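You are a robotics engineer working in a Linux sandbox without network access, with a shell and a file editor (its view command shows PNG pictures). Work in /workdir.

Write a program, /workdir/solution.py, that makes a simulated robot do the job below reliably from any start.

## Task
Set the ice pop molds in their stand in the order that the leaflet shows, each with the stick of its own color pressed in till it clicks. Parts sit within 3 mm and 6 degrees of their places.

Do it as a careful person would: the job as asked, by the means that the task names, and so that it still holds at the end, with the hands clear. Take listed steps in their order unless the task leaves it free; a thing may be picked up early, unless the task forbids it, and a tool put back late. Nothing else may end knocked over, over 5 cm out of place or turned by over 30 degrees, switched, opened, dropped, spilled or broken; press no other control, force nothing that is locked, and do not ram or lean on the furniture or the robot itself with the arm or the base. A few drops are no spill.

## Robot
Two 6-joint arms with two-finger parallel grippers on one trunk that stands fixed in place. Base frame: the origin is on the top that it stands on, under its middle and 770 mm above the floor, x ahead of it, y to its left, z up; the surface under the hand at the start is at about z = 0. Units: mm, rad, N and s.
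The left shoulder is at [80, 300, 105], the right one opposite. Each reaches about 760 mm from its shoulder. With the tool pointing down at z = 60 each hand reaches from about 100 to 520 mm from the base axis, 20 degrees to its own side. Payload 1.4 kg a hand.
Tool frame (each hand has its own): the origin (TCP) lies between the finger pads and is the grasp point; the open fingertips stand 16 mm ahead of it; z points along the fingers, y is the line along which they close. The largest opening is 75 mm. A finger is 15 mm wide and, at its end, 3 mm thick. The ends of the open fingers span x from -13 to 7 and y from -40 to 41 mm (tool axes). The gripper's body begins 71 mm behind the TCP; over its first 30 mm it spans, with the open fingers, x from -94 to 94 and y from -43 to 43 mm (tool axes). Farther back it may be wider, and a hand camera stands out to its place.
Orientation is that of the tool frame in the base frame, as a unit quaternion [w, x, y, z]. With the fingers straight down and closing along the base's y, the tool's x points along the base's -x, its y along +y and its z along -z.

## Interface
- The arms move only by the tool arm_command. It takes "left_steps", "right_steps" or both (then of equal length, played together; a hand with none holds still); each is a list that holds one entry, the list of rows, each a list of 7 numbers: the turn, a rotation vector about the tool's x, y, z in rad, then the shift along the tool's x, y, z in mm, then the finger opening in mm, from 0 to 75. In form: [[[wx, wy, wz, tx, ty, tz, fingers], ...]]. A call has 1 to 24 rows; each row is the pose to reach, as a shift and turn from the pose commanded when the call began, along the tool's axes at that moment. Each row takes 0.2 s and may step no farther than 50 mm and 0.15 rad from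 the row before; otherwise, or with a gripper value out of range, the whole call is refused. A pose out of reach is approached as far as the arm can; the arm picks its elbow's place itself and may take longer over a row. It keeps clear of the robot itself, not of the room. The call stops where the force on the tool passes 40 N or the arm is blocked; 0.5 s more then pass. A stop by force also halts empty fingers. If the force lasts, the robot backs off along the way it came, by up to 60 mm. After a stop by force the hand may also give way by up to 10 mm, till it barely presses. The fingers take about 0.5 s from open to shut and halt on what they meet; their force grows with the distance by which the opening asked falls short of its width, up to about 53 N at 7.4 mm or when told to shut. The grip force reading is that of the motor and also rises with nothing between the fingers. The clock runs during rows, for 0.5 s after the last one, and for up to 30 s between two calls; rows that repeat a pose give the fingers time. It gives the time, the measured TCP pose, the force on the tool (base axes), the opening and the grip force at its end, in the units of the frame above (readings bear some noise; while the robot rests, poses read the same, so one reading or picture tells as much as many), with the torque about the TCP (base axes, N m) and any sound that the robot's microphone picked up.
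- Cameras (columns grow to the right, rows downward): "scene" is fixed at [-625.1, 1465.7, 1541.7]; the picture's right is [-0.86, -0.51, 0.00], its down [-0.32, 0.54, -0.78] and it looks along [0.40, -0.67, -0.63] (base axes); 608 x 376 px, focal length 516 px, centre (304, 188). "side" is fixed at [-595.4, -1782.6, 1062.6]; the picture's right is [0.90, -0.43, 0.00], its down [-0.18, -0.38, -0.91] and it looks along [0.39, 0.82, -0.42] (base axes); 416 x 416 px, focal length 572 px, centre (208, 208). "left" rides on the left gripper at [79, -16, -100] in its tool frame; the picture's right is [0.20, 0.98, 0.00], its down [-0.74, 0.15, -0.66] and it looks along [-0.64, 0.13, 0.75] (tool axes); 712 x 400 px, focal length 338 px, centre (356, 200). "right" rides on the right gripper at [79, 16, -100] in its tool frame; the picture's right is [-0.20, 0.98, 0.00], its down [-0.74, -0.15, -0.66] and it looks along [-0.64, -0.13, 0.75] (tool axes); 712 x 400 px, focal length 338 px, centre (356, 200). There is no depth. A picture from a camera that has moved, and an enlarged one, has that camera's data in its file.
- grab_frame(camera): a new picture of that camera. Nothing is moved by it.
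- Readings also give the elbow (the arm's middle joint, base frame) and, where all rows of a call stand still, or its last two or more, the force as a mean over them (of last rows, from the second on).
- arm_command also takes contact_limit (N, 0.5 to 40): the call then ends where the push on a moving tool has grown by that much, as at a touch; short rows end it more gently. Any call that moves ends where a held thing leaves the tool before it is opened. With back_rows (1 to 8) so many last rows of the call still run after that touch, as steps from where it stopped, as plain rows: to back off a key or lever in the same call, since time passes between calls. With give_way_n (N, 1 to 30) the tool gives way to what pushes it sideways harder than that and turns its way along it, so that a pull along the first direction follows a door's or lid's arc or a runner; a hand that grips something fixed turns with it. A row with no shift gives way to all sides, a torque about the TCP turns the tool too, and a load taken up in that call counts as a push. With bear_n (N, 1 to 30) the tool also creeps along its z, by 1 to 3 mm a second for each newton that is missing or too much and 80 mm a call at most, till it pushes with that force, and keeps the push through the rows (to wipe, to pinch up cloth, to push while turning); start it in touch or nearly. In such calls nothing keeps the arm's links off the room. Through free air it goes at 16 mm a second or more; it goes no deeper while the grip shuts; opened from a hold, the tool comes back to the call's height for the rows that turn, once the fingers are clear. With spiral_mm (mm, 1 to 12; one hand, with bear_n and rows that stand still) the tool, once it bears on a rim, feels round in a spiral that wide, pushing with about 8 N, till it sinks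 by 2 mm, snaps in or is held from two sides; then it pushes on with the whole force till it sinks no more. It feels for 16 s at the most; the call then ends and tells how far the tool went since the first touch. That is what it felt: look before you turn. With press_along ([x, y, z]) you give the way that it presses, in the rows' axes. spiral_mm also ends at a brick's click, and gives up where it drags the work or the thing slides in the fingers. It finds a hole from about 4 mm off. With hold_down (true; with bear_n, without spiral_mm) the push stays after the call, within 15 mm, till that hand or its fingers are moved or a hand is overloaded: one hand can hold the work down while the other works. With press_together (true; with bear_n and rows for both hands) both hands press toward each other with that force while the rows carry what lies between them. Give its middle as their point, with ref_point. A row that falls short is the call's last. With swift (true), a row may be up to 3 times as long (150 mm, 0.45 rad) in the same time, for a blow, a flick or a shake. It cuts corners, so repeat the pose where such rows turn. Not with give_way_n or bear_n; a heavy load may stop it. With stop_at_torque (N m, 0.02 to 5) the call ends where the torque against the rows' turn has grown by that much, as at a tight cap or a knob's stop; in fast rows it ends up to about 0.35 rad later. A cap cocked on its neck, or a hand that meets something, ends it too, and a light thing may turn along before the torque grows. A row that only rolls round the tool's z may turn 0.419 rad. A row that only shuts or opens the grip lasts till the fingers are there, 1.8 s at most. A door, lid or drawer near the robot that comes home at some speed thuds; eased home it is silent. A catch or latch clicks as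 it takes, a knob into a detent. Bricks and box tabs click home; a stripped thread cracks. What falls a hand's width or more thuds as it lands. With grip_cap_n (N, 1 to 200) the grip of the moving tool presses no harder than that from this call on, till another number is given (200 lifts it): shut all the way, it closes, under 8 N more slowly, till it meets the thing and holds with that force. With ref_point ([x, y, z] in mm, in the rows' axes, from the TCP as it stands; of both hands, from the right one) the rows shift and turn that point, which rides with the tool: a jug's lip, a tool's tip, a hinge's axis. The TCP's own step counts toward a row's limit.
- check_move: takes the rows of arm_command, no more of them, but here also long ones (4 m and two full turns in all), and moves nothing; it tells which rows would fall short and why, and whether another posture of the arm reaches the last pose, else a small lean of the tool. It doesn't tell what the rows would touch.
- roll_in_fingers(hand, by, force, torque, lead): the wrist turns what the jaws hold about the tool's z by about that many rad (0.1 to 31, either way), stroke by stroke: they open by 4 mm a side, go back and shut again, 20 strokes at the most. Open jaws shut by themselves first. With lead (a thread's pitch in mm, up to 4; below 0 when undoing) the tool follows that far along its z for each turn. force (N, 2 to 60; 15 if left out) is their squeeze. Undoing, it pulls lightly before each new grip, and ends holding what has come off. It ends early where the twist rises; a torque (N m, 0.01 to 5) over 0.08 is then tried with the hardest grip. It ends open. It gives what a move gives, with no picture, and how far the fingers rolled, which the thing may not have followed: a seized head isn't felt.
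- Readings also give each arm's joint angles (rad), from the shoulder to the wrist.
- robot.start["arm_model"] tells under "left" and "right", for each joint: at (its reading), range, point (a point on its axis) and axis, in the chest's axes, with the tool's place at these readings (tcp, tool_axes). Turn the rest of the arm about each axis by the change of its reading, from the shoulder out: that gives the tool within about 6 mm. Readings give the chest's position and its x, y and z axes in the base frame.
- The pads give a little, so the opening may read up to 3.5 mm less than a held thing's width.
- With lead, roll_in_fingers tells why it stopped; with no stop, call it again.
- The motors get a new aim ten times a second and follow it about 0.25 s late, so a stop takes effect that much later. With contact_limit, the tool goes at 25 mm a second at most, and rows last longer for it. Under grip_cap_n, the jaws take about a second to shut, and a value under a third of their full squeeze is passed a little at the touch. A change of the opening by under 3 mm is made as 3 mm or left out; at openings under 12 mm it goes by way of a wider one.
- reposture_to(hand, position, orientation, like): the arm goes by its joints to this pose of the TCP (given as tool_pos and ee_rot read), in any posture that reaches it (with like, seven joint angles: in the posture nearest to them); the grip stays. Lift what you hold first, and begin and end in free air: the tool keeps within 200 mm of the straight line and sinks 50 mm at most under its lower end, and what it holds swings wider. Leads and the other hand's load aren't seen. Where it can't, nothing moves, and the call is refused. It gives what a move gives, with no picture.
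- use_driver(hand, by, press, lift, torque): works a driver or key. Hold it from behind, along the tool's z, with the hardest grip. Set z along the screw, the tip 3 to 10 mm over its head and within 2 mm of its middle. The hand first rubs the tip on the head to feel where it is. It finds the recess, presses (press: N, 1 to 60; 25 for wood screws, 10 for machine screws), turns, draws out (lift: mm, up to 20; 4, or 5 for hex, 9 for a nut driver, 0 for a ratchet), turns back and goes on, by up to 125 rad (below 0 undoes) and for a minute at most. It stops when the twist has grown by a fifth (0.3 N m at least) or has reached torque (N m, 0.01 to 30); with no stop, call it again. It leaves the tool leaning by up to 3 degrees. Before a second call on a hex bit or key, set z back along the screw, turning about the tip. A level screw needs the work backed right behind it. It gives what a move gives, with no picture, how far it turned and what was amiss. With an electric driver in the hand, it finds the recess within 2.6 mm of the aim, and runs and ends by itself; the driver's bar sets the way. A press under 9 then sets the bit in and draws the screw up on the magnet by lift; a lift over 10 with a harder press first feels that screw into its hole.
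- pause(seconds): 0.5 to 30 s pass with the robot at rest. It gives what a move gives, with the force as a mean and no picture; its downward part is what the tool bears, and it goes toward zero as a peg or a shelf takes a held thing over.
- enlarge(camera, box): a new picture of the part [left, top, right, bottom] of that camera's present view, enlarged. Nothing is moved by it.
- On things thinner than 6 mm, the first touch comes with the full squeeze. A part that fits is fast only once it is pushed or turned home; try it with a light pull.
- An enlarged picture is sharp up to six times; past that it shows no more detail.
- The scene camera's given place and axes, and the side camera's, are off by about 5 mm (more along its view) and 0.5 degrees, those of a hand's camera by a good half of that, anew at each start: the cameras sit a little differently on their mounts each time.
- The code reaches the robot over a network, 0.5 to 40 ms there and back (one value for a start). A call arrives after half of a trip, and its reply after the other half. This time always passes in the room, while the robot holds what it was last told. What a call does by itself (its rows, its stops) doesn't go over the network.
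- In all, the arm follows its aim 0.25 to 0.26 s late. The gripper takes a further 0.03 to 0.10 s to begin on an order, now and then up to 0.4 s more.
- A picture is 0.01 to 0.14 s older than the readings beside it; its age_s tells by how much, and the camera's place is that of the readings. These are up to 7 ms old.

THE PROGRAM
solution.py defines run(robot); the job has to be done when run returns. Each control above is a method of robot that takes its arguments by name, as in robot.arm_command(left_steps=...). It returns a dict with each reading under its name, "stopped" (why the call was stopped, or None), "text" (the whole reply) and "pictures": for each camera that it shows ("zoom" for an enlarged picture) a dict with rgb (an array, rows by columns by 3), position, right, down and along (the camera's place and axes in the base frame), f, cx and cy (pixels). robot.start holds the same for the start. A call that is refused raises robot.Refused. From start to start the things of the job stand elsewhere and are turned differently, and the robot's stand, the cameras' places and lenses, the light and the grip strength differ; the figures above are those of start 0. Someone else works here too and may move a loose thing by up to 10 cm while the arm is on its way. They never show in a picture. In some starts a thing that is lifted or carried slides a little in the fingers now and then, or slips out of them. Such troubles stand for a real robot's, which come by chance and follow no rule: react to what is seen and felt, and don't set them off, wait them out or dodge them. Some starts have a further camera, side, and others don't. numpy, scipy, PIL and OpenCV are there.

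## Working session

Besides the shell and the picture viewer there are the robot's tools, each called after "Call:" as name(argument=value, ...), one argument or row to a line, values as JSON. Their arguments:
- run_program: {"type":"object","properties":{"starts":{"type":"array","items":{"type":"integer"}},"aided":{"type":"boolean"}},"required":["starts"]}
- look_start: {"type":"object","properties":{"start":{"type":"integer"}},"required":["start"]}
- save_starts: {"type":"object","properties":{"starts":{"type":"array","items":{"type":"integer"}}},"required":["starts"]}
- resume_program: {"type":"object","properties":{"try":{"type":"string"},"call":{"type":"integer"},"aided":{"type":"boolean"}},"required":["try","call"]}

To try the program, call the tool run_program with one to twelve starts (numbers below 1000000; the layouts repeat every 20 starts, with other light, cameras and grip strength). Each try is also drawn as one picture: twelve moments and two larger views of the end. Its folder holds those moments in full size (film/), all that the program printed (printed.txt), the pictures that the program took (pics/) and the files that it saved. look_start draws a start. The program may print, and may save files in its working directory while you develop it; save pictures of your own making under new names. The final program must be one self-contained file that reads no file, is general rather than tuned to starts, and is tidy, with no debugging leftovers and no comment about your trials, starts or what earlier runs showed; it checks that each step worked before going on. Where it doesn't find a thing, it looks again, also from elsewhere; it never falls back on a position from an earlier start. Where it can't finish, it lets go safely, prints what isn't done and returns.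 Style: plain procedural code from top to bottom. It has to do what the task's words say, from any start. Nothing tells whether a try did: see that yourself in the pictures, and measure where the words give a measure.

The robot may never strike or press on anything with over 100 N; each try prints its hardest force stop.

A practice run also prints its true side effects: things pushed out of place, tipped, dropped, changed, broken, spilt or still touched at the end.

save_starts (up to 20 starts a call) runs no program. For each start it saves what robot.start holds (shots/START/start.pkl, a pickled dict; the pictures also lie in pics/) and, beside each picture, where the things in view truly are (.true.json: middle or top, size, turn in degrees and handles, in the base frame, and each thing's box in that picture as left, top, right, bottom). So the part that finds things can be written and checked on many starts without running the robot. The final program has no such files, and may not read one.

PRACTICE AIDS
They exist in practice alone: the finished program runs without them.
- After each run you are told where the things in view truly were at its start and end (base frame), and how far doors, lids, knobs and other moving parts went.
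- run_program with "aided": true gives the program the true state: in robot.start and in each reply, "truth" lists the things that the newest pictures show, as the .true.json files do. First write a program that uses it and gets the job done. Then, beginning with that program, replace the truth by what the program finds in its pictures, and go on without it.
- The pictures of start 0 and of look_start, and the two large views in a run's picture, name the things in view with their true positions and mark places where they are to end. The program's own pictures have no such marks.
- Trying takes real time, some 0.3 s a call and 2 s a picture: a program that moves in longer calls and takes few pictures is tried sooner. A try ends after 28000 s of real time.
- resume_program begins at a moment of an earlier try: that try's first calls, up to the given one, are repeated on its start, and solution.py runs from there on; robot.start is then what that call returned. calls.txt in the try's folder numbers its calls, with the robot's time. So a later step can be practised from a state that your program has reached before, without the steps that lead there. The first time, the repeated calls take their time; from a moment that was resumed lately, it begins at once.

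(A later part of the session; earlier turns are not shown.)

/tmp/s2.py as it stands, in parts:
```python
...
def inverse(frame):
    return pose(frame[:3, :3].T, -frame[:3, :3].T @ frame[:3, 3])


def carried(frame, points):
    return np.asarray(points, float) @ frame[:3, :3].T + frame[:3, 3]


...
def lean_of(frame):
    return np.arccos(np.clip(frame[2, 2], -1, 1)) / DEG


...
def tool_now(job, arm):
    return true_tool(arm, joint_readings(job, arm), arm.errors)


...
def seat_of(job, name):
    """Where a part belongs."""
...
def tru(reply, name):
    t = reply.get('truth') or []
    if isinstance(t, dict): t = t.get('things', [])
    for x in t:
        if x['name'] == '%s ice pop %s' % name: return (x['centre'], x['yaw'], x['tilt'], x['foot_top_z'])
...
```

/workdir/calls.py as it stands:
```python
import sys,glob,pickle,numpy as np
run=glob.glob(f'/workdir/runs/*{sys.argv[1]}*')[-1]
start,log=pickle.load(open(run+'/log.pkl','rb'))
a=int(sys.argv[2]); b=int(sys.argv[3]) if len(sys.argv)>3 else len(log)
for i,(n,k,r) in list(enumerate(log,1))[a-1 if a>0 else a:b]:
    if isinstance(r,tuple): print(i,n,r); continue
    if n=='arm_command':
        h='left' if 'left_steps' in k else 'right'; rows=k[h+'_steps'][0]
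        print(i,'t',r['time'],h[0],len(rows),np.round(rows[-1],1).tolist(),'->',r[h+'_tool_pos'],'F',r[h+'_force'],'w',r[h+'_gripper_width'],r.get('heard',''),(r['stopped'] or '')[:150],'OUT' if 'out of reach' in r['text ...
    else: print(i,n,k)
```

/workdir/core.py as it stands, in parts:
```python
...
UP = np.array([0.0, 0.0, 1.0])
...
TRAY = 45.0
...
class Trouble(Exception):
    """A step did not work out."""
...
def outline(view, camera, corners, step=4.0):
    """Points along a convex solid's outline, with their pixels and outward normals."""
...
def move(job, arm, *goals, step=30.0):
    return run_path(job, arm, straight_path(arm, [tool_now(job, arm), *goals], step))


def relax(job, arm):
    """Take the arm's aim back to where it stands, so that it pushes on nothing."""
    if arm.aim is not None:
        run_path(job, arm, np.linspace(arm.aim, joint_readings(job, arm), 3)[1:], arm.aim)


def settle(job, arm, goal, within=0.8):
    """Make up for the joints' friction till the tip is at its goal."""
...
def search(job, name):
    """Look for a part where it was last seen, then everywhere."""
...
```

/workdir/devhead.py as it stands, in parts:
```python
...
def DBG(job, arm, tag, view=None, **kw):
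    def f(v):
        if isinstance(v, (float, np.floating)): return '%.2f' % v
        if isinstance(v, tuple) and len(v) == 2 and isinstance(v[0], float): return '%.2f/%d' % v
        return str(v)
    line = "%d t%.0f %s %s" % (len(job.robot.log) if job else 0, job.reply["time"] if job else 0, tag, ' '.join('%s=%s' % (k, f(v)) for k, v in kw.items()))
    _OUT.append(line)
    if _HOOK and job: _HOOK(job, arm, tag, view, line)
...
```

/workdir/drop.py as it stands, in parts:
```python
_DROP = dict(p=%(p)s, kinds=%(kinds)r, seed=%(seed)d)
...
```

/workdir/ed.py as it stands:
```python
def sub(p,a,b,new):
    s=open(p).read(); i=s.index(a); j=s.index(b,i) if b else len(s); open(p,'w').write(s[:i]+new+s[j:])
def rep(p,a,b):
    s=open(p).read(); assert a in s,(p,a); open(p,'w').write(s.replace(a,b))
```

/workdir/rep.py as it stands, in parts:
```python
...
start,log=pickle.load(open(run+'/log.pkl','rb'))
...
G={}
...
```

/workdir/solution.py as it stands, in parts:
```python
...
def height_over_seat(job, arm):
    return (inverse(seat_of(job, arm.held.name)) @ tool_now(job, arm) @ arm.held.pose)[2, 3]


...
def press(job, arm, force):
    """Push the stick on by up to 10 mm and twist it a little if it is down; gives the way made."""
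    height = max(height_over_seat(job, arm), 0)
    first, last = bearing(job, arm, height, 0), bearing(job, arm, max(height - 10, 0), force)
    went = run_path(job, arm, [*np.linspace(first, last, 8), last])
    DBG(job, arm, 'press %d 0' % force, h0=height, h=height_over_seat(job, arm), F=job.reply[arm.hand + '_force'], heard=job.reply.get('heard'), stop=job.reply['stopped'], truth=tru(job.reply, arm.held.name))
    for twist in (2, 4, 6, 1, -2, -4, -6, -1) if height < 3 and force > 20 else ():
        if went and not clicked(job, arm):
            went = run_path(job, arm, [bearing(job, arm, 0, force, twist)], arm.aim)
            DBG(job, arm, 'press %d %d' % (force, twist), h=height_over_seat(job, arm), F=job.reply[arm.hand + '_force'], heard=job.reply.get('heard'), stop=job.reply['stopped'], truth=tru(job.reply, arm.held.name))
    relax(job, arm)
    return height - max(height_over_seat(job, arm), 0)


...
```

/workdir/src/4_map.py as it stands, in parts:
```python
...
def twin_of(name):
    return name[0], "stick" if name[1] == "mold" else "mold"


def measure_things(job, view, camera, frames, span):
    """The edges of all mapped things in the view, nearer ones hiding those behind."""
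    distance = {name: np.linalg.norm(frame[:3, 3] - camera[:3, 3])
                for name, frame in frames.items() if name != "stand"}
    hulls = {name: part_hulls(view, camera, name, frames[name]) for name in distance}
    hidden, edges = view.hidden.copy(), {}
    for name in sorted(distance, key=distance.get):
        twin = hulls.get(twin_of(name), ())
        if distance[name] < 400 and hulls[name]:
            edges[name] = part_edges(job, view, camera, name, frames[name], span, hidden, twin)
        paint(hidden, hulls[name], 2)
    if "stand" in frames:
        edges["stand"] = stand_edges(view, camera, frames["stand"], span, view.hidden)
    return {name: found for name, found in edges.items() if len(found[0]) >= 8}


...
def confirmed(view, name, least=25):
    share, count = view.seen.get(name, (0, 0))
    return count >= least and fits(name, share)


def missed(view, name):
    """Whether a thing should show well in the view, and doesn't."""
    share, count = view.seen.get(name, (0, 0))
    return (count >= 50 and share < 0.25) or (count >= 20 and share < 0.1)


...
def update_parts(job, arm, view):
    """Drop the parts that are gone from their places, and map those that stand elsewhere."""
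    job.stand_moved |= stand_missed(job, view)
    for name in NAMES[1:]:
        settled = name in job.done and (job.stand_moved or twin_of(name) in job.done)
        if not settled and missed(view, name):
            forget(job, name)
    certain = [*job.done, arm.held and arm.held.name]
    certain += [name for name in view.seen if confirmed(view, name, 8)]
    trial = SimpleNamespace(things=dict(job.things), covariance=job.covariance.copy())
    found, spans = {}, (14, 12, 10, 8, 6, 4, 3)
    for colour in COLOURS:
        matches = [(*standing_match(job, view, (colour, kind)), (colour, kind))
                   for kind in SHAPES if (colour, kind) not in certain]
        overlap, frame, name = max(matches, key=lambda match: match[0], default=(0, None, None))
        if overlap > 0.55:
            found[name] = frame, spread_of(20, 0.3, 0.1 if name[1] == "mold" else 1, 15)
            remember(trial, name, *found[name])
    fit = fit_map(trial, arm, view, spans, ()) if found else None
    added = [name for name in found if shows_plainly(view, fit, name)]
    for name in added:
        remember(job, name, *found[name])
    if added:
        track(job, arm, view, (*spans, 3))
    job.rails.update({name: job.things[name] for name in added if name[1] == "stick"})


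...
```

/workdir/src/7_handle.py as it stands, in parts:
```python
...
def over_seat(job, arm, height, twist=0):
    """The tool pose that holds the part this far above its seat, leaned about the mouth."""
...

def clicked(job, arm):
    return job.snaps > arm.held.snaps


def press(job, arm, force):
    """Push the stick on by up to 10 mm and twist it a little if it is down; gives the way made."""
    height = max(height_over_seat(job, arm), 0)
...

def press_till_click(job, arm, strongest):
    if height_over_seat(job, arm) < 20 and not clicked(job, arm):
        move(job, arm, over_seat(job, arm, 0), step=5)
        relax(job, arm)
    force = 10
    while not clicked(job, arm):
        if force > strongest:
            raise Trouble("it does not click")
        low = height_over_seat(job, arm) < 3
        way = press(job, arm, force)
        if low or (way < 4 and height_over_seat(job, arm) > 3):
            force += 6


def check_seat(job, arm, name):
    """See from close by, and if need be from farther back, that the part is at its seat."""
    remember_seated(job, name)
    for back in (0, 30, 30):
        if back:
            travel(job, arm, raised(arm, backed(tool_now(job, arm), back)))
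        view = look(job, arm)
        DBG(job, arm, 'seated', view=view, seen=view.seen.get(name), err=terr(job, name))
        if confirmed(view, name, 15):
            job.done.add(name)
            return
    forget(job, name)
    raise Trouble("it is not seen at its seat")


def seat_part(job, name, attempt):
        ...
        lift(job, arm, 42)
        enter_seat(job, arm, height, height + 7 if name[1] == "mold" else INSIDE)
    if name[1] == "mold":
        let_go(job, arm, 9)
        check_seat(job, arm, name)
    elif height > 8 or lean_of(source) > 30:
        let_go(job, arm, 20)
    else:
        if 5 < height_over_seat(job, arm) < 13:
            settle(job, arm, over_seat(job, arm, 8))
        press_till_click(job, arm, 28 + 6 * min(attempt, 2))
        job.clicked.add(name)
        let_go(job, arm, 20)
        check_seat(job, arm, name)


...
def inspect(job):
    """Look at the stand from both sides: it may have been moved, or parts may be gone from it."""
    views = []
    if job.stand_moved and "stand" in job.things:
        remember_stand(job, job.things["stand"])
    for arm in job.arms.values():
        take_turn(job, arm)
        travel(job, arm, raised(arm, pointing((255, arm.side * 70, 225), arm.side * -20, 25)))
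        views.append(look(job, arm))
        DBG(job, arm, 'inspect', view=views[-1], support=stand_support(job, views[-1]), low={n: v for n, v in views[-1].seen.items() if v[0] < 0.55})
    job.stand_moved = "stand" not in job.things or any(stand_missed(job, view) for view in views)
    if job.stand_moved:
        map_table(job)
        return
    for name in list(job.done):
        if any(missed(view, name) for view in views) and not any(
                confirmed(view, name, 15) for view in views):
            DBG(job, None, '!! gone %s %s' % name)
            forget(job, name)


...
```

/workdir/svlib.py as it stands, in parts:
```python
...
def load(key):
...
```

```bash
cd /workdir && python3 - <<'E'
import glob,pickle,os,re
n=0
for run in sorted(glob.glob('runs/0*')):
    if not os.path.exists(run+'/log.pkl'): continue
    try: start,log=pickle.load(open(run+'/log.pkl','rb'))
    except Exception: continue
    grips=0
    for i,(name,kw,r) in enumerate(log):
        if isinstance(r,tuple) or name!='arm_command': continue
        if 'grip_cap_n' in kw: grips+=1; t0=r['time']; g=i; z0=r[('left' if 'left_steps' in kw else 'right')+'_tool_pos']
        if 'left the tool' in str(r.get('stopped')):
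            h='left' if 'left_steps' in kw else 'right'
            print(run[5:],i,'grip#',grips,'calls since',i-g,'dt %.1f'%(r['time']-t0),h,z0,'->',r[h+'_tool_pos'],r['stopped'][:30],len(kw[h+'_steps'][0]))
    n+=grips
print(n,'grips')
E
sed -n '/^21[3-9] /p;/^22[0-9] /p' runs/038_start1/dbg.txt | cut -c1-230; sed -n '/^44[3-9] /p;/^45[0-9] /p' runs/038_start19/dbg.txt | cut -c1-230; grep -h 'free share' runs/038_start1/dbg.txt runs/038_start19/dbg.txt | grep '(\[323.0, -154\|(\[362.0, -248' | cut -c1-170
```

```text
009_start1 65 grip# 3 calls since 2 dt 3.4 left [236.6, 385.8, 101.5] -> [242.3, 375.0, 202.8] stopped in row 4 (left hand):  15
010_start1 98 grip# 5 calls since 1 dt 1.2 left [391.1, 382.7, 99.2] -> [390.6, 383.2, 139.5] stopped in row 4 (left hand):  4
014_start2 33 grip# 1 calls since 1 dt 2.4 left [234.9, 231.7, 100.0] -> [235.4, 231.2, 142.4] stopped in row 4 (left hand):  4
026_start1 361 grip# 16 calls since 1 dt 1.7 right [234.3, -285.3, 107.5] -> [233.3, -286.1, 146.6] stopped in row 4 (right hand): 4
028_start8 102 grip# 3 calls since 2 dt 5.2 left [233.9, 380.8, 96.0] -> [285.8, 141.3, 202.0] stopped in row 12 (left hand): 16
032_start10 77 grip# 3 calls since 1 dt 2.3 left [388.6, 302.9, 91.8] -> [389.5, 303.5, 132.4] stopped in row 4 (left hand):  4
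035_start10 84 grip# 3 calls since 1 dt 1.8 left [234.3, 371.7, 93.1] -> [235.0, 372.1, 134.1] stopped in row 3 (left hand):  3
037_start15 102 grip# 4 calls since 1 dt 2.2 left [311.2, 232.2, 96.5] -> [310.5, 232.5, 138.2] stopped in row 4 (left hand):  4
637 grips
213 t244 !! DROP red stick k=9 n=21 at=[264.9, -163.5, 236.5] truth=([323.0, -154.0, 39.0], 19.0, 114, [-7.0, 85.0])
214 t245 !! seat_part (('red', 'stick'),): it slipped out of the fingers stop=None truth=([323.0, -154.0, 39.0], 19.0, 114, [-7.0, 85.0])
218 t249 close spot=[ 262.  -164.9  245. ]
221 t253 close spot=[ 262.  -164.9  245. ]
224 t256 close spot=[ 262.  -164.9  245. ]
227 t259 close spot=[ 309.9 -153.9   50. ]
443 t488 !! DROP green stick k=5 n=14 at=[356.4, -253.9, 208.3] truth=([362.0, -248.0, 39.0], 95.0, 114, [-7.0, 85.0])
444 t489 !! seat_part (('green', 'stick'),): it slipped out of the fingers stop=None truth=([362.0, -248.0, 39.0], 95.0, 114, [-7.0, 85.0])
448 t492 close spot=[ 355.6 -249.7  222.4]
451 t497 close spot=[ 355.6 -249.7  222.4]
454 t500 close spot=[ 355.6 -249.7  222.4]
457 t501 search truth=([362.0, -248.0, 39.0], 95.0, 114, [-7.0, 85.0])
233 t266 free share=0.41 overlap=0.50 views=3 pose=[ 292.2 -163.    59.9] r[ 51.6 -41.1 -56.6] mid=[ 336.7 -147.    35.8] lean=62.98 truth=([323.0, -154.0, 39.0], 19.0, 1
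323 t360 free share=0.47 overlap=0.53 views=3 pose=[ 295.7 -161.2   59.9] r[  83.7   22.6 -126.1] mid=[ 337.4 -135.9   39.1] lean=66.88 truth=([323.0, -154.0, 39.0], 19.0
1972 t1358 free share=0.88 overlap=0.61 views=3 pose=[ 363.3 -139.6   18.9] r[ 73.  103.2  67.3] mid=[ 317.5 -155.6   40.2] lean=113.77 truth=([323.0, -154.0, 39.0], 19.0
```

```bash
cd /workdir && awk '$1>=345 && $1<=396' runs/038_start2/dbg.txt | grep -v 'press [0-9]* -\?[1-6]' | cut -c1-210; awk '$1>=616 && $1<=660' runs/038_start2/dbg.txt | cut -c1-200; python3 calls.py 038_start2 632 642 | cut -c1-170
```

```text
345 t412 == teal stick hand=right tilt=35.00 askew=15.00 width=21.78 height=8 flip=0.00 cost=22.00
347 t416 check seen=0.98/59 err=[ 4.   0.9 -0.1  0.9]
349 t417 check seen=0.94/97 err=[ 4.   1.  -0.1  0.9]
354 t424 held tight=0.87 best=0.97 change=[0. 0. 0. 0. 0. 0.]
354 t424 inhand err=[2.8 0.3 0.1 0.1] stand=0.29/35 mold=1.00/17 support=0.78
359 t429 entered h=-14.15 err=[ 4.6 -0.7 -0.2 -0. ]
360 t430 lowered h=28.71 err=[ 2.7  0.8 -1.3  0.5]
362 t434 press 10 0 h0=29.73 h=26.61 F=[-0.6, -0.6, 11.6] heard=None stop=None truth=([294.0, 110.0, 125.0], -90.0, 0, [71.0, 178.0])
364 t437 press 16 0 h0=28.37 h=20.68 F=[-0.2, -0.8, 15.8] heard=None stop=None truth=([294.0, 111.0, 120.0], -90.0, 0, [66.0, 173.0])
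366 t440 press 16 0 h0=21.51 h=15.52 F=[-0.4, -0.8, 16.1] heard=None stop=None truth=([294.0, 111.0, 115.0], -90.0, 0, [61.0, 168.0])
368 t444 press 16 0 h0=16.49 h=0.14 F=[0.4, -1.1, 16.4] heard=None stop=None truth=([289.0, 108.0, 101.0], -90.0, 1, [48.0, 154.0])
370 t448 press 16 0 h0=2.46 h=-0.13 F=[-2.3, -2.9, 16.6] heard=None stop=None truth=([289.0, 108.0, 101.0], -89.0, 2, [48.0, 155.0])
372 t451 press 22 0 h0=2.11 h=-5.97 F=[-0.9, -3.2, 22.8] heard=None stop=None truth=([288.0, 108.0, 101.0], -89.0, 2, [47.0, 155.0])
382 t460 press 28 0 h0=2.38 h=-8.33 F=[0.5, 1.2, 31.2] heard=None stop=None truth=([289.0, 108.0, 101.0], -89.0, 1, [47.0, 155.0])
391 t468 !! seat_part (('teal', 'stick'),): it does not click stop=None truth=([289.0, 108.0, 101.0], -90.0, 2, [48.0, 155.0])
619 t741 == blue stick hand=right tilt=27.50 askew=15.00 width=21.78 height=8 flip=0.00 cost=14.50
621 t744 check seen=0.84/85 err=[4.6 1.2 0.2 0.1]
623 t746 check seen=0.89/95 err=[4.5 1.2 0.2 0.1]
628 t753 held tight=0.95 best=1.05 change=[0. 0. 0. 0. 0. 0.]
628 t753 inhand err=[ 3.6  0.  -1.9  0.1] stand=0.72/50 mold=1.00/19 support=0.81
632 t757 entered h=-16.07 err=[ 4.  -1.2 -0.7 -0.2]
633 t759 lowered h=28.10 err=[ 4.5 -0.4 -1.5 -0. ]
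637 t762 seated seen=0.02/43 err=[  4.    0.8 -29.7] TRUE ([294.0, 43.0, 126.0], -90.0, 2, [72.0, 180.0])
639 t764 seated seen=0.02/49 err=[  4.    0.8 -29.7] TRUE ([294.0, 43.0, 126.0], -90.0, 2, [72.0, 180.0])
641 t765 seated seen=0.02/41 err=[  4.    0.8 -29.7] TRUE ([294.0, 43.0, 126.0], -90.0, 2, [72.0, 180.0])
641 t765 !! seat_part (('blue', 'stick'),): it is not seen at its seat stop=None truth=([294.0, 43.0, 126.0], -90.0, 2, [72.0, 180.0])
647 t775 close spot=[297.9  43.9 114.3]
650 t780 close spot=[297.9  43.9 114.3]
653 t783 close spot=[297.9  43.9 114.3]
653 t783 free share=0.96 overlap=0.81 views=3 pose=[295.5  41.8 177.8] r[ 2.3 -1.3  0.6] mid=[296.7  44.  124.8] lean=2.63 truth=([294.0, 43.0, 126.0], -90.0, 2, [72.0, 180.0])
653 t783 rival share=0.15 overlap=0.55 lean=56.46
656 t787 close spot=[292.7 108.  117.4]
659 t792 close spot=[292.7 108.  117.4]
632 t 757.2 r 2 [0.0, 0.0, 0.0, 9.5, 1.7, 17.1, 0.0] -> [300.3, 37.3, 184.4] F [0.1, 3.5, 2.4] w 21.5   
633 t 758.7 r 5 [-0.0, -0.0, 0.0, 17.4, 3.7, 32.5, 0.0] -> [299.0, 34.1, 166.9] F [0.2, 0.6, 5.9] w 21.5   
634 t 759.7 r 2 [-0.0, -0.0, 0.0, -7.2, -4.1, -17.9, 0.0] -> [299.1, 33.8, 167.4] F [-0.6, -1.2, -1.8] w 21.5 snap  
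635 t 760.6 r 1 [0.0, 0.0, 0.0, 0.0, 0.0, 0.0, 41.8] -> [299.1, 33.8, 167.3] F [-0.6, -1.1, -0.7] w 41.4   
636 t 762.0 r 4 [0.0, -0.0, 0.0, -20.4, -4.2, -36.6, 41.8] -> [298.4, 32.0, 211.1] F [-2.9, -4.7, -3.4] w 41.4   
637 grab_frame {'camera': 'right'}
638 t 763.6 r 4 [0.0, -0.0, -0.0, 25.1, 2.3, -14.8, 41.8] -> [273.2, 26.1, 210.0] F [1.7, 2.7, 0.9] w 41.4   
639 grab_frame {'camera': 'right'}
640 t 765.3 r 4 [0.0, -0.0, -0.0, 25.0, 2.3, -14.7, 41.8] -> [244.9, 18.4, 210.9] F [1.2, 0.6, 1.7] w 41.4   
641 grab_frame {'camera': 'right'}
642 t 766.5 r 2 [-0.0, -0.0, 0.0, -0.2, 0.2, -0.6, 41.8] -> [244.9, 18.4, 210.9] F [0.3, 0.8, 1.9] w 41.4   
```

```bash
cd /workdir && export OMP_NUM_THREADS=1 OPENBLAS_NUM_THREADS=1 && cat > /tmp/post.py <<'E'
job,arm=G['job'],G['arm']
for i in range(354,392):
    n,k,r=log[i]
    if n!='arm_command': continue
    job.reply=r
    T=S.tool_now(job,arm)@arm.held.pose
    o=S.inverse(S.seat_of(job,arm.held.name))@T
    t=S.tru(r,arm.held.name)
    print(i+1,len(k['right_steps'][0]),'mouth off',S.carried(o,(0,0,-45))+[0,0,45],'lean %.1f'%S.lean_of(o),'true',t and t[:3],'F',r['right_force'],'w',r['right_gripper_width'])
print(S.seat_of(job,arm.held.name)[:3,3], S.tru(r,('teal','mold')))
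E
python3 - <<'E'
s=open('/workdir/runs/038_start2/solution.py').read()
open('/tmp/s2.py','w').write(s)
E
SRC=/tmp/s2.py STOP=359 POST=/tmp/post.py python3 rep.py 038_start2 | cut -c1-200
```

```text
355 4 mouth off [-3.3 -3.1 82.1] lean 2.8 true ([290.0, 107.0, 178.0], -90.0, 2) F [0.7, 4.5, 2.6] w 21.5
356 1 mouth off [-2.  -0.7 68.6] lean 2.0 true ([292.0, 109.0, 165.0], -90.0, 1) F [-0.1, 1.6, 1.6] w 21.5
357 1 mouth off [-0.7 -0.3 64.6] lean 1.4 true ([292.0, 110.0, 161.0], -90.0, 0) F [-0.8, -2.0, -1.6] w 21.5
358 1 mouth off [-0.5 -1.3 66.1] lean 1.4 true ([293.0, 109.0, 162.0], -90.0, 0) F [-0.8, 1.3, 0.2] w 21.5
359 2 mouth off [ 1.1 -1.2 46.8] lean 0.1 true ([294.0, 109.0, 143.0], -90.0, 1) F [0.1, 3.2, 2.8] w 21.5
360 5 mouth off [-1.   0.  28.7] lean 2.2 true ([294.0, 109.0, 126.0], -90.0, 1) F [-2.2, -5.1, 5.0] w 21.5
361 2 mouth off [-0.3 -0.5 29.8] lean 2.2 true ([294.0, 109.0, 126.0], -90.0, 1) F [-0.1, -1.7, -0.7] w 21.5
362 9 mouth off [-1.7  0.5 26.6] lean 0.9 true ([294.0, 110.0, 125.0], -90.0, 0) F [-0.6, -0.6, 11.6] w 21.5
363 2 mouth off [-0.5  1.2 28.4] lean 1.3 true ([294.0, 111.0, 125.0], -90.0, 0) F [1.4, 4.7, 3.9] w 21.5
364 9 mouth off [-2.4  0.1 20.7] lean 0.5 true ([294.0, 111.0, 120.0], -90.0, 0) F [-0.2, -0.8, 15.8] w 21.5
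365 4 mouth off [-0.8  1.3 21.5] lean 0.9 true ([294.0, 111.0, 118.0], -90.0, 0) F [-1.4, -4.6, -2.1] w 21.5
366 9 mouth off [-2.9  0.1 15.5] lean 0.7 true ([294.0, 111.0, 115.0], -90.0, 0) F [-0.4, -0.8, 16.1] w 21.5
367 4 mouth off [ 0.   0.5 16.5] lean 0.8 true ([294.0, 111.0, 113.0], -90.0, 0) F [-2.6, -7.9, -3.7] w 21.5
368 9 mouth off [-10.2  -2.7   0.2] lean 2.6 true ([289.0, 108.0, 101.0], -90.0, 1) F [0.4, -1.1, 16.4] w 21.5
369 2 mouth off [-8.6 -2.3  2.5] lean 2.2 true ([288.0, 108.0, 101.0], -90.0, 1) F [0.7, 1.8, 1.1] w 21.5
370 9 mouth off [-10.2  -2.8  -0.1] lean 1.8 true ([289.0, 108.0, 101.0], -89.0, 2) F [-2.3, -2.9, 16.6] w 21.5
371 2 mouth off [-10.1  -1.6   2.1] lean 1.3 true ([288.0, 108.0, 101.0], -89.0, 2) F [-1.2, -7.1, -1.8] w 21.5
372 9 mouth off [-11.7  -6.1  -5.9] lean 2.6 true ([288.0, 108.0, 101.0], -89.0, 2) F [-0.9, -3.2, 22.8] w 21.5
373 1 mouth off [-12.4  -5.4  -3.9] lean 2.4 true ([288.0, 108.0, 101.0], -87.0, 2) F [1.2, -0.2, 24.4] w 21.5
374 1 mouth off [-12.6  -5.9  -6.4] lean 2.6 true ([288.0, 109.0, 101.0], -85.0, 2) F [-0.7, -3.3, 21.3] w 21.5
375 1 mouth off [-11.5  -6.2  -4.3] lean 2.4 true ([288.0, 109.0, 101.0], -83.0, 2) F [-1.2, 0.9, 24.4] w 21.5
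376 1 mouth off [-12.4  -5.1  -5. ] lean 2.7 true ([289.0, 108.0, 101.0], -88.0, 2) F [-0.2, -1.7, 22.6] w 21.5
377 1 mouth off [-12.   -5.1  -4.3] lean 3.0 true ([289.0, 108.0, 101.0], -90.0, 1) F [0.9, -2.4, 23.3] w 21.5
378 1 mouth off [-11.5  -5.   -4.1] lean 2.8 true ([290.0, 108.0, 101.0], -93.0, 1) F [0.5, -2.8, 22.9] w 21.5
379 1 mouth off [-10.9  -5.   -3.5] lean 2.8 true ([290.0, 108.0, 101.0], -94.0, 1) F [0.0, -2.5, 23.0] w 21.5
380 1 mouth off [-11.3  -5.1  -3.5] lean 2.4 true ([289.0, 108.0, 101.0], -90.0, 2) F [0.1, 0.4, 24.4] w 21.5
381 4 mouth off [-9.2 -1.3  2.4] lean 1.2 true ([289.0, 108.0, 101.0], -90.0, 2) F [0.1, -0.2, 2.7] w 21.5
382 9 mouth off [-12.7  -5.8  -8.3] lean 3.2 true ([289.0, 108.0, 101.0], -89.0, 1) F [0.5, 1.2, 31.2] w 21.5
383 1 mouth off [-12.9  -5.8  -8.2] lean 3.0 true ([288.0, 109.0, 101.0], -87.0, 2) F [0.3, -2.6, 30.2] w 21.5
384 1 mouth off [-12.2  -6.6  -8.4] lean 3.2 true ([288.0, 109.0, 101.0], -85.0, 2) F [1.5, 3.1, 31.8] w 21.5
385 1 mouth off [-12.6  -6.4  -8.5] lean 3.0 true ([288.0, 109.0, 101.0], -83.0, 2) F [0.4, -0.3, 31.0] w 21.5
386 1 mouth off [-13.3  -5.8  -8.5] lean 3.1 true ([289.0, 109.0, 101.0], -88.0, 1) F [-0.5, -5.4, 28.6] w 21.5
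387 1 mouth off [-12.2  -5.8  -8.2] lean 3.6 true ([289.0, 108.0, 101.0], -91.0, 1) F [0.2, -4.5, 29.4] w 21.5
388 1 mouth off [-12.1  -5.8  -8.1] lean 3.4 true ([290.0, 108.0, 101.0], -93.0, 1) F [1.6, -5.7, 28.3] w 21.5
389 1 mouth off [-11.5  -5.9  -8.1] lean 3.2 true ([290.0, 108.0, 101.0], -95.0, 1) F [0.9, -3.2, 30.4] w 21.5
390 1 mouth off [-12.4  -5.8  -8.1] lean 3.0 true ([289.0, 108.0, 101.0], -90.0, 2) F [1.1, 1.2, 31.6] w 21.5
391 4 mouth off [-8.6 -1.8  1.8] lean 1.7 true ([289.0, 108.0, 101.0], -90.0, 2) F [-1.6, -7.0, 2.1] w 21.5
392 2 mouth off [-9.1 -1.6  2.6] lean 1.7 true ([289.0, 108.0, 101.0], -90.0, 1) F [3.6, 8.7, 5.9] w 21.5
[297.5 109.6 149. ] ([295.0, 109.0, 61.0], -90.0, 1, [17.0, 105.0])
```

```bash
cd /workdir && python3 - <<'E'
import glob,re,collections
R=collections.defaultdict(list)
for f in sorted(glob.glob('runs/03[4-8]*/dbg.txt')):
    cur=None
    for l in open(f):
        m=re.search(r'== (\w+) (\w+) hand=(\w)\w+ tilt=([\d.]+)',l)
        if m: cur=m
        m=re.search(r' lowered h=([-\d.]+)',l)
        if m and cur and cur[2]=='stick': R[cur[1]].append('%.0f'%float(m[1]))
for k,v in R.items(): print(k,' '.join(v))
E
ls runs/038_start2/film | head -20; ls runs/038_start2/pics | awk -F_ '$1>=345 && $1<=400' | tr '\n' ' '; python3 calls.py 038_start2 358 368 | cut -c1-150; python3 - <<'E'
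import pickle
s,log=pickle.load(open('/workdir/runs/038_start2/log.pkl','rb'))
for i in (358,359,361,363,365,367): r=log[i][2]; print(i+1,r['right_moment'],r['right_elbow'],r['right_joint angles'],r['text'][:0])
E
```

```text
red 8 29 14 33 33 4 3 28 16 18 27 31 24 24 29 19 26 4 12
orange 29 27 26 29 31 24 29 30 27 27 28 31 8 6 4 25 26 27
yellow 27 27 28 27 26 27 27 28 8 27 27 29 8 27 28 26 29
green 8 26 26 14 26 26 26 27 26 26 8 9 26 26 26 28 27
teal 7 27 4 7 28 30 28 28 22 32 30 26 27 8 34 14 18 29
blue 28 27 7 24 8 28 28 27 27 27 25 21 25 27 28 27 10 28
purple 9 27 28 28 9 28 27 8 27 28 8 11 27 8 8 27
pink 8 26 8 8 26 27 27 27 9 26 10 21 28 26 25 13 28
00_0s.png
01_42s.png
02_75s.png
03_127s.png
04_186s.png
05_260s.png
06_357s.png
07_493s.png
08_650s.png
09_803s.png
10_939s.png
11_1071s.png
346_right.json 346_right.png 352_right.json 352_right.png 355_right.json 355_right.png 362_right.json 362_right.png 383_right.json 383_right.png 387_right.json 387_right.png 389_right.json 389_right.png 395_right.json 395_right.png 358 t 427.8 r 1 [-0.0, -0.0, 0.0, -0.8, -1.4, -2.1, 0.0] -> [299.4, 100.0, 205.2] F [-0.8, 1.3, 0.2] w 21.5   
359 t 428.7 r 2 [0.0, 0.0, -0.0, 9.7, 3.7, 15.7, 0.0] -> [301.3, 100.9, 186.3] F [0.1, 3.2, 2.8] w 21.5   
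360 t 430.3 r 5 [-0.0, -0.0, -0.0, 22.5, 6.7, 31.0, 0.0] -> [298.7, 101.3, 167.5] F [-2.2, -5.1, 5.0] w 21.5   
361 t 431.2 r 2 [-0.0, -0.0, 0.0, -10.0, -3.1, -17.2, 0.0] -> [299.4, 100.8, 168.5] F [-0.1, -1.7, -0.7] w 21.5   
362 t 433.5 r 9 [0.1, 0.2, -0.1, 43.5, 1.0, 29.3, 0.0] -> [298.5, 102.3, 165.7] F [-0.6, -0.6, 11.6] w 21.5   
363 t 434.5 r 2 [-0.1, -0.1, 0.1, -36.4, -3.5, -33.9, 0.0] -> [299.5, 102.8, 167.4] F [1.4, 4.7, 3.9] w 21.5   
364 t 436.8 r 9 [0.1, 0.2, -0.1, 67.5, -2.7, 40.3, 0.0] -> [298.1, 102.1, 159.9] F [-0.2, -0.8, 15.8] w 21.5   
365 t 438.1 r 4 [-0.1, -0.2, 0.1, -51.5, -5.4, -48.8, 0.0] -> [299.4, 103.1, 160.6] F [-1.4, -4.6, -2.1] w 21.5   
366 t 440.5 r 9 [0.1, 0.2, -0.1, 68.0, -3.8, 40.6, 0.0] -> [297.7, 102.2, 154.7] F [-0.4, -0.8, 16.1] w 21.5   
367 t 442.0 r 4 [-0.1, -0.2, 0.1, -52.7, -4.8, -50.5, 0.0] -> [300.4, 102.4, 155.6] F [-2.6, -7.9, -3.7] w 21.5   
368 t 444.4 r 9 [0.1, 0.2, -0.1, 68.8, -3.2, 40.4, 0.0] -> [291.6, 100.0, 139.6] F [0.4, -1.1, 16.4] w 21.5   
359 [-0.06, 0.04, -0.01] [131.9, -138.0, 316.9] [1.152, 0.639, 0.0, 0.773, 1.347, 2.079, 0.667] 
360 [-0.06, 0.2, 0.02] [121.9, -158.0, 332.0] [1.159, 0.538, 0.0, 1.026, 1.154, 2.084, 0.661] 
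362 [0.0, 0.01, 0.01] [125.0, -152.0, 328.1] [1.157, 0.569, 0.0, 0.977, 1.196, 2.075, 0.663] 
364 [0.0, -0.06, 0.01] [126.0, -150.1, 327.0] [1.155, 0.574, 0.0, 0.988, 1.19, 2.07, 0.663] 
366 [0.06, -0.09, 0.0] [124.9, -153.1, 328.1] [1.155, 0.564, 0.0, 1.026, 1.162, 2.068, 0.663] 
368 [-0.01, 0.12, -0.05] [124.9, -151.9, 328.0] [1.159, 0.567, 0.0, 1.068, 1.152, 2.046, 0.674] 
```

```bash
cd /workdir && export OMP_NUM_THREADS=1 OPENBLAS_NUM_THREADS=1 && cat > /tmp/off.sh <<'E'
for r in "$@"; do
python3 - $r <<'P'
import sys
r=sys.argv[1]
s=open(f'/workdir/runs/{r}/solution.py').read()
a='    height = max(height_over_seat(job, arm), 0)\n    first'
assert a in s
s=s.replace(a,'''    _o = carried(inverse(seat_of(job, arm.held.name)) @ tool_now(job, arm) @ arm.held.pose, (0, 0, -45))
    if _o[2] < -35: print('%s%d:%.1f,%.1f' % (arm.held.name[0][:3], force, _o[0], _o[1]), end=' ')
'''+a)
open(f'/tmp/s_{r}.py','w').write(s)
P
echo -n "$r "; SRC=/tmp/s_$r.py python3 /workdir/rep.py $r 2>&1 | cut -c1-420; done
E
(bash /tmp/off.sh 036_start64 034_start40 034_start42 037_start16 > /tmp/a0 & bash /tmp/off.sh 036_start65 034_start41 034_start53 034_start54 > /tmp/a1; wait); cat /tmp/a0 /tmp/a1
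```

```text
036_start64 red22:-0.3,-0.4 red22:-0.9,-1.3 red28:-0.7,-1.1 ora16:0.7,-0.6 ora22:-1.5,0.1 yel16:0.6,-0.9 yel16:-0.5,0.1 yel22:0.8,-2.0 tea22:-0.1,-1.1 blu22:1.8,-1.6 pur16:0.6,-0.9 pur16:0.3,-0.9 pur22:0.1,-0.6 pin16:1.3,-0.7 All molds stand in the leaflet's order, and every stick has clicked.
034_start40 red10:-0.6,0.4 red16:-0.0,-0.7 red16:-1.8,1.2 red22:-1.5,0.6 ora22:0.3,0.9 yel16:-0.8,1.0 gre10:0.5,-1.0 gre16:-1.1,-0.5 gre22:-0.3,-1.8 tea10:0.4,-0.6 tea16:-2.0,-0.2 blu22:0.0,0.1 pur10:-0.9,1.4 pur16:0.3,-0.2 pur22:1.0,-0.9 pin10:1.1,-0.3 pin10:1.5,-0.6 pin16:0.9,-0.8 pin22:0.6,0.0 All molds stand in the leaflet's order, and every stick has clicked.
034_start42 red10:1.3,-0.1 red10:0.7,0.6 red16:0.6,0.8 red22:-0.8,1.4 ora16:-5.8,0.3 yel16:-0.6,2.2 gre16:-0.7,0.6 tea10:2.5,1.9 tea10:1.1,-1.0 blu10:1.3,0.2 blu16:0.4,0.8 blu22:1.5,0.5 pur22:-2.4,2.4 pin10:-0.1,-0.1 pin16:-0.6,0.1 pin22:0.6,-1.1 pin22:-0.3,1.1 All molds stand in the leaflet's order, and every stick has clicked.
037_start16 red10:0.2,1.7 red16:0.9,0.8 red16:-0.9,1.8 red22:0.7,0.7 ora10:-0.4,0.5 ora16:1.2,-1.0 ora16:-1.7,0.0 ora22:-0.9,-0.3 yel10:-0.8,0.2 yel16:-0.4,-0.5 gre16:0.1,-0.5 tea22:-1.3,2.2 blu16:-0.4,0.7 blu16:-0.5,0.6 blu22:-2.0,1.1 pur10:-0.8,0.1 pur16:0.7,-0.4 pur16:-0.2,0.3 pur22:0.3,-0.3 pin16:-0.5,-1.0 pin22:-0.9,-0.4 All molds stand in the leaflet's order, and every stick has clicked.
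036_start65 red16:-1.8,0.4 ora22:-1.2,-0.3 yel16:1.5,0.3 yel16:-0.2,1.0 gre10:-0.1,0.2 gre16:1.1,-0.1 gre22:-0.5,-0.5 tea16:-0.4,-0.7 tea22:-2.4,0.4 blu16:-0.5,0.6 pur16:-1.4,1.1 pin10:0.2,0.2 pin16:0.0,0.1 pin16:-0.5,0.9 pin22:-1.1,2.1 All molds stand in the leaflet's order, and every stick has clicked.
034_start41 ora22:-0.6,1.3 yel22:-1.2,2.0 gre22:-0.5,-0.1 gre22:-1.5,0.0 tea16:0.7,0.3 blu16:-1.6,1.6 blu16:-1.8,1.0 pur22:-1.8,2.0 pin16:-0.2,0.7 pin16:-0.3,0.3 pin22:-1.6,2.1 All molds stand in the leaflet's order, and every stick has clicked.
034_start53 red10:1.2,-1.5 red10:-0.9,0.9 red16:-0.9,0.2 red22:-1.8,1.0 ora22:-3.4,2.3 yel16:-1.2,0.3 yel16:-2.1,1.0 gre22:-1.5,2.0 tea16:-1.8,-2.0 blu10:-0.4,-0.5 pur10:0.1,-0.5 pur10:-0.1,0.5 pur16:0.6,-0.6 pin22:-1.9,0.7 All molds stand in the leaflet's order, and every stick has clicked.
034_start54 red22:1.0,-1.0 ora22:0.5,0.0 ora28:1.4,-1.1 yel10:0.0,-0.7 yel16:-1.0,-0.0 gre22:0.5,1.4 tea16:0.2,0.8 tea16:-0.5,1.1 tea22:1.8,-0.3 blu22:0.6,0.5 pur22:0.8,1.1 pin22:2.7,0.1 All molds stand in the leaflet's order, and every stick has clicked.
```

```bash
cd /workdir && export OMP_NUM_THREADS=1 OPENBLAS_NUM_THREADS=1 && cat > /tmp/e.py <<'E'
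from ed import *
p='src/7_handle.py'
rep(p,'''def clicked(job, arm):
    return job.snaps > arm.held.snaps
''','''def clicked(job, arm):
    """Whether a click was heard since the held stick has been down at its seat."""
    if height_over_seat(job, arm) > 14:
        arm.held.snaps = job.snaps
    return job.snaps > arm.held.snaps
''')
sub(p,'def press_till_click(','def check_seat(','''def centre_plug(job, arm):
    """If the stick's plug is just over its mold's mouth, or caught on the rim, guide it in."""
    offset = inverse(seat_of(job, arm.held.name)) @ tool_now(job, arm) @ arm.held.pose
    aside = np.linalg.norm(carried(offset, -TRAY * UP)[:2])
    if offset[2, 3] < 13 and (offset[2, 3] > 5 or aside > 4.5):
        DBG(job, arm, 'centre', h=offset[2, 3], aside=aside)
        settle(job, arm, over_seat(job, arm, 8))
        move(job, arm, over_seat(job, arm, 0), step=5)
        relax(job, arm)


def press_till_click(job, arm, strongest):
    force = 10
    for _ in range(16):
        if not clicked(job, arm):
            centre_plug(job, arm)
        if clicked(job, arm) or force > strongest:
            break
        low = height_over_seat(job, arm) < 3
        way = press(job, arm, force)
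        if low or (way < 4 and height_over_seat(job, arm) > 3):
            force += 6
    if not clicked(job, arm):
        raise Trouble("it does not click")


''')
rep(p,'''        if 5 < height_over_seat(job, arm) < 13:
            settle(job, arm, over_seat(job, arm, 8))
''','')
rep(p,'''        if any(missed(view, name) for view in views) and not any(
                confirmed(view, name, 15) for view in views):
''','''        gone = any(missed(view, name) for view in views) and not any(
            confirmed(view, name, 15) for view in views)
        if gone and (name[1] == "stick" or not near_twin(job, name)):
''')
p='src/4_map.py'
rep(p,'''        settled = name in job.done and (job.stand_moved or twin_of(name) in job.done)
''','''        settled = name in job.done and (job.stand_moved or near_twin(job, name))
''')
rep(p,'''def measure_things(''','''def near_twin(job, name):
    """Whether the other part of this colour may be so near as to blur a mapped part's outline."""
    twin = job.things.get(twin_of(name))
    return twin is None or np.linalg.norm((twin[:3, 3] - job.things[name][:3, 3])[:2]) < 70


def measure_things(''')
E
python3 /tmp/e.py; cat >> drop.py <<'E'
if _DROP['kinds'] == 'mold':
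    _parts0 = do_parts
    def do_parts(job, names):
        _parts0(job, [n for n in names if n[1] == 'mold'])
E
./mkdrop.sh 0.35 "mold" 5; grep -n "job.done" src/*.py | cut -c1-140
```

```text
src/4_map.py:45:    job.done.discard(name)
src/4_map.py:136:    seen = [(0.5, 60)] + [view.seen[name] for name in ["stand", *job.done] if name in view.seen]
src/4_map.py:236:        settled = name in job.done and (job.stand_moved or near_twin(job, name))
src/4_map.py:239:    certain = [*job.done, arm.held and arm.held.name]
src/6_survey.py:76:        if name in job.done:
src/7_handle.py:382:            job.done.add(name)
src/7_handle.py:481:    for name in list(job.done):
src/7_handle.py:499:    return name not in job.done and (name[1] == "mold" or twin_of(name) in job.done)
src/7_handle.py:512:            job.done.add(name)
src/7_handle.py:542:    elif len(job.done) < len(NAMES[1:]):
src/7_handle.py:543:        print("Not done:", ", ".join(" ".join(name) for name in NAMES[1:] if name not in job.done))
```

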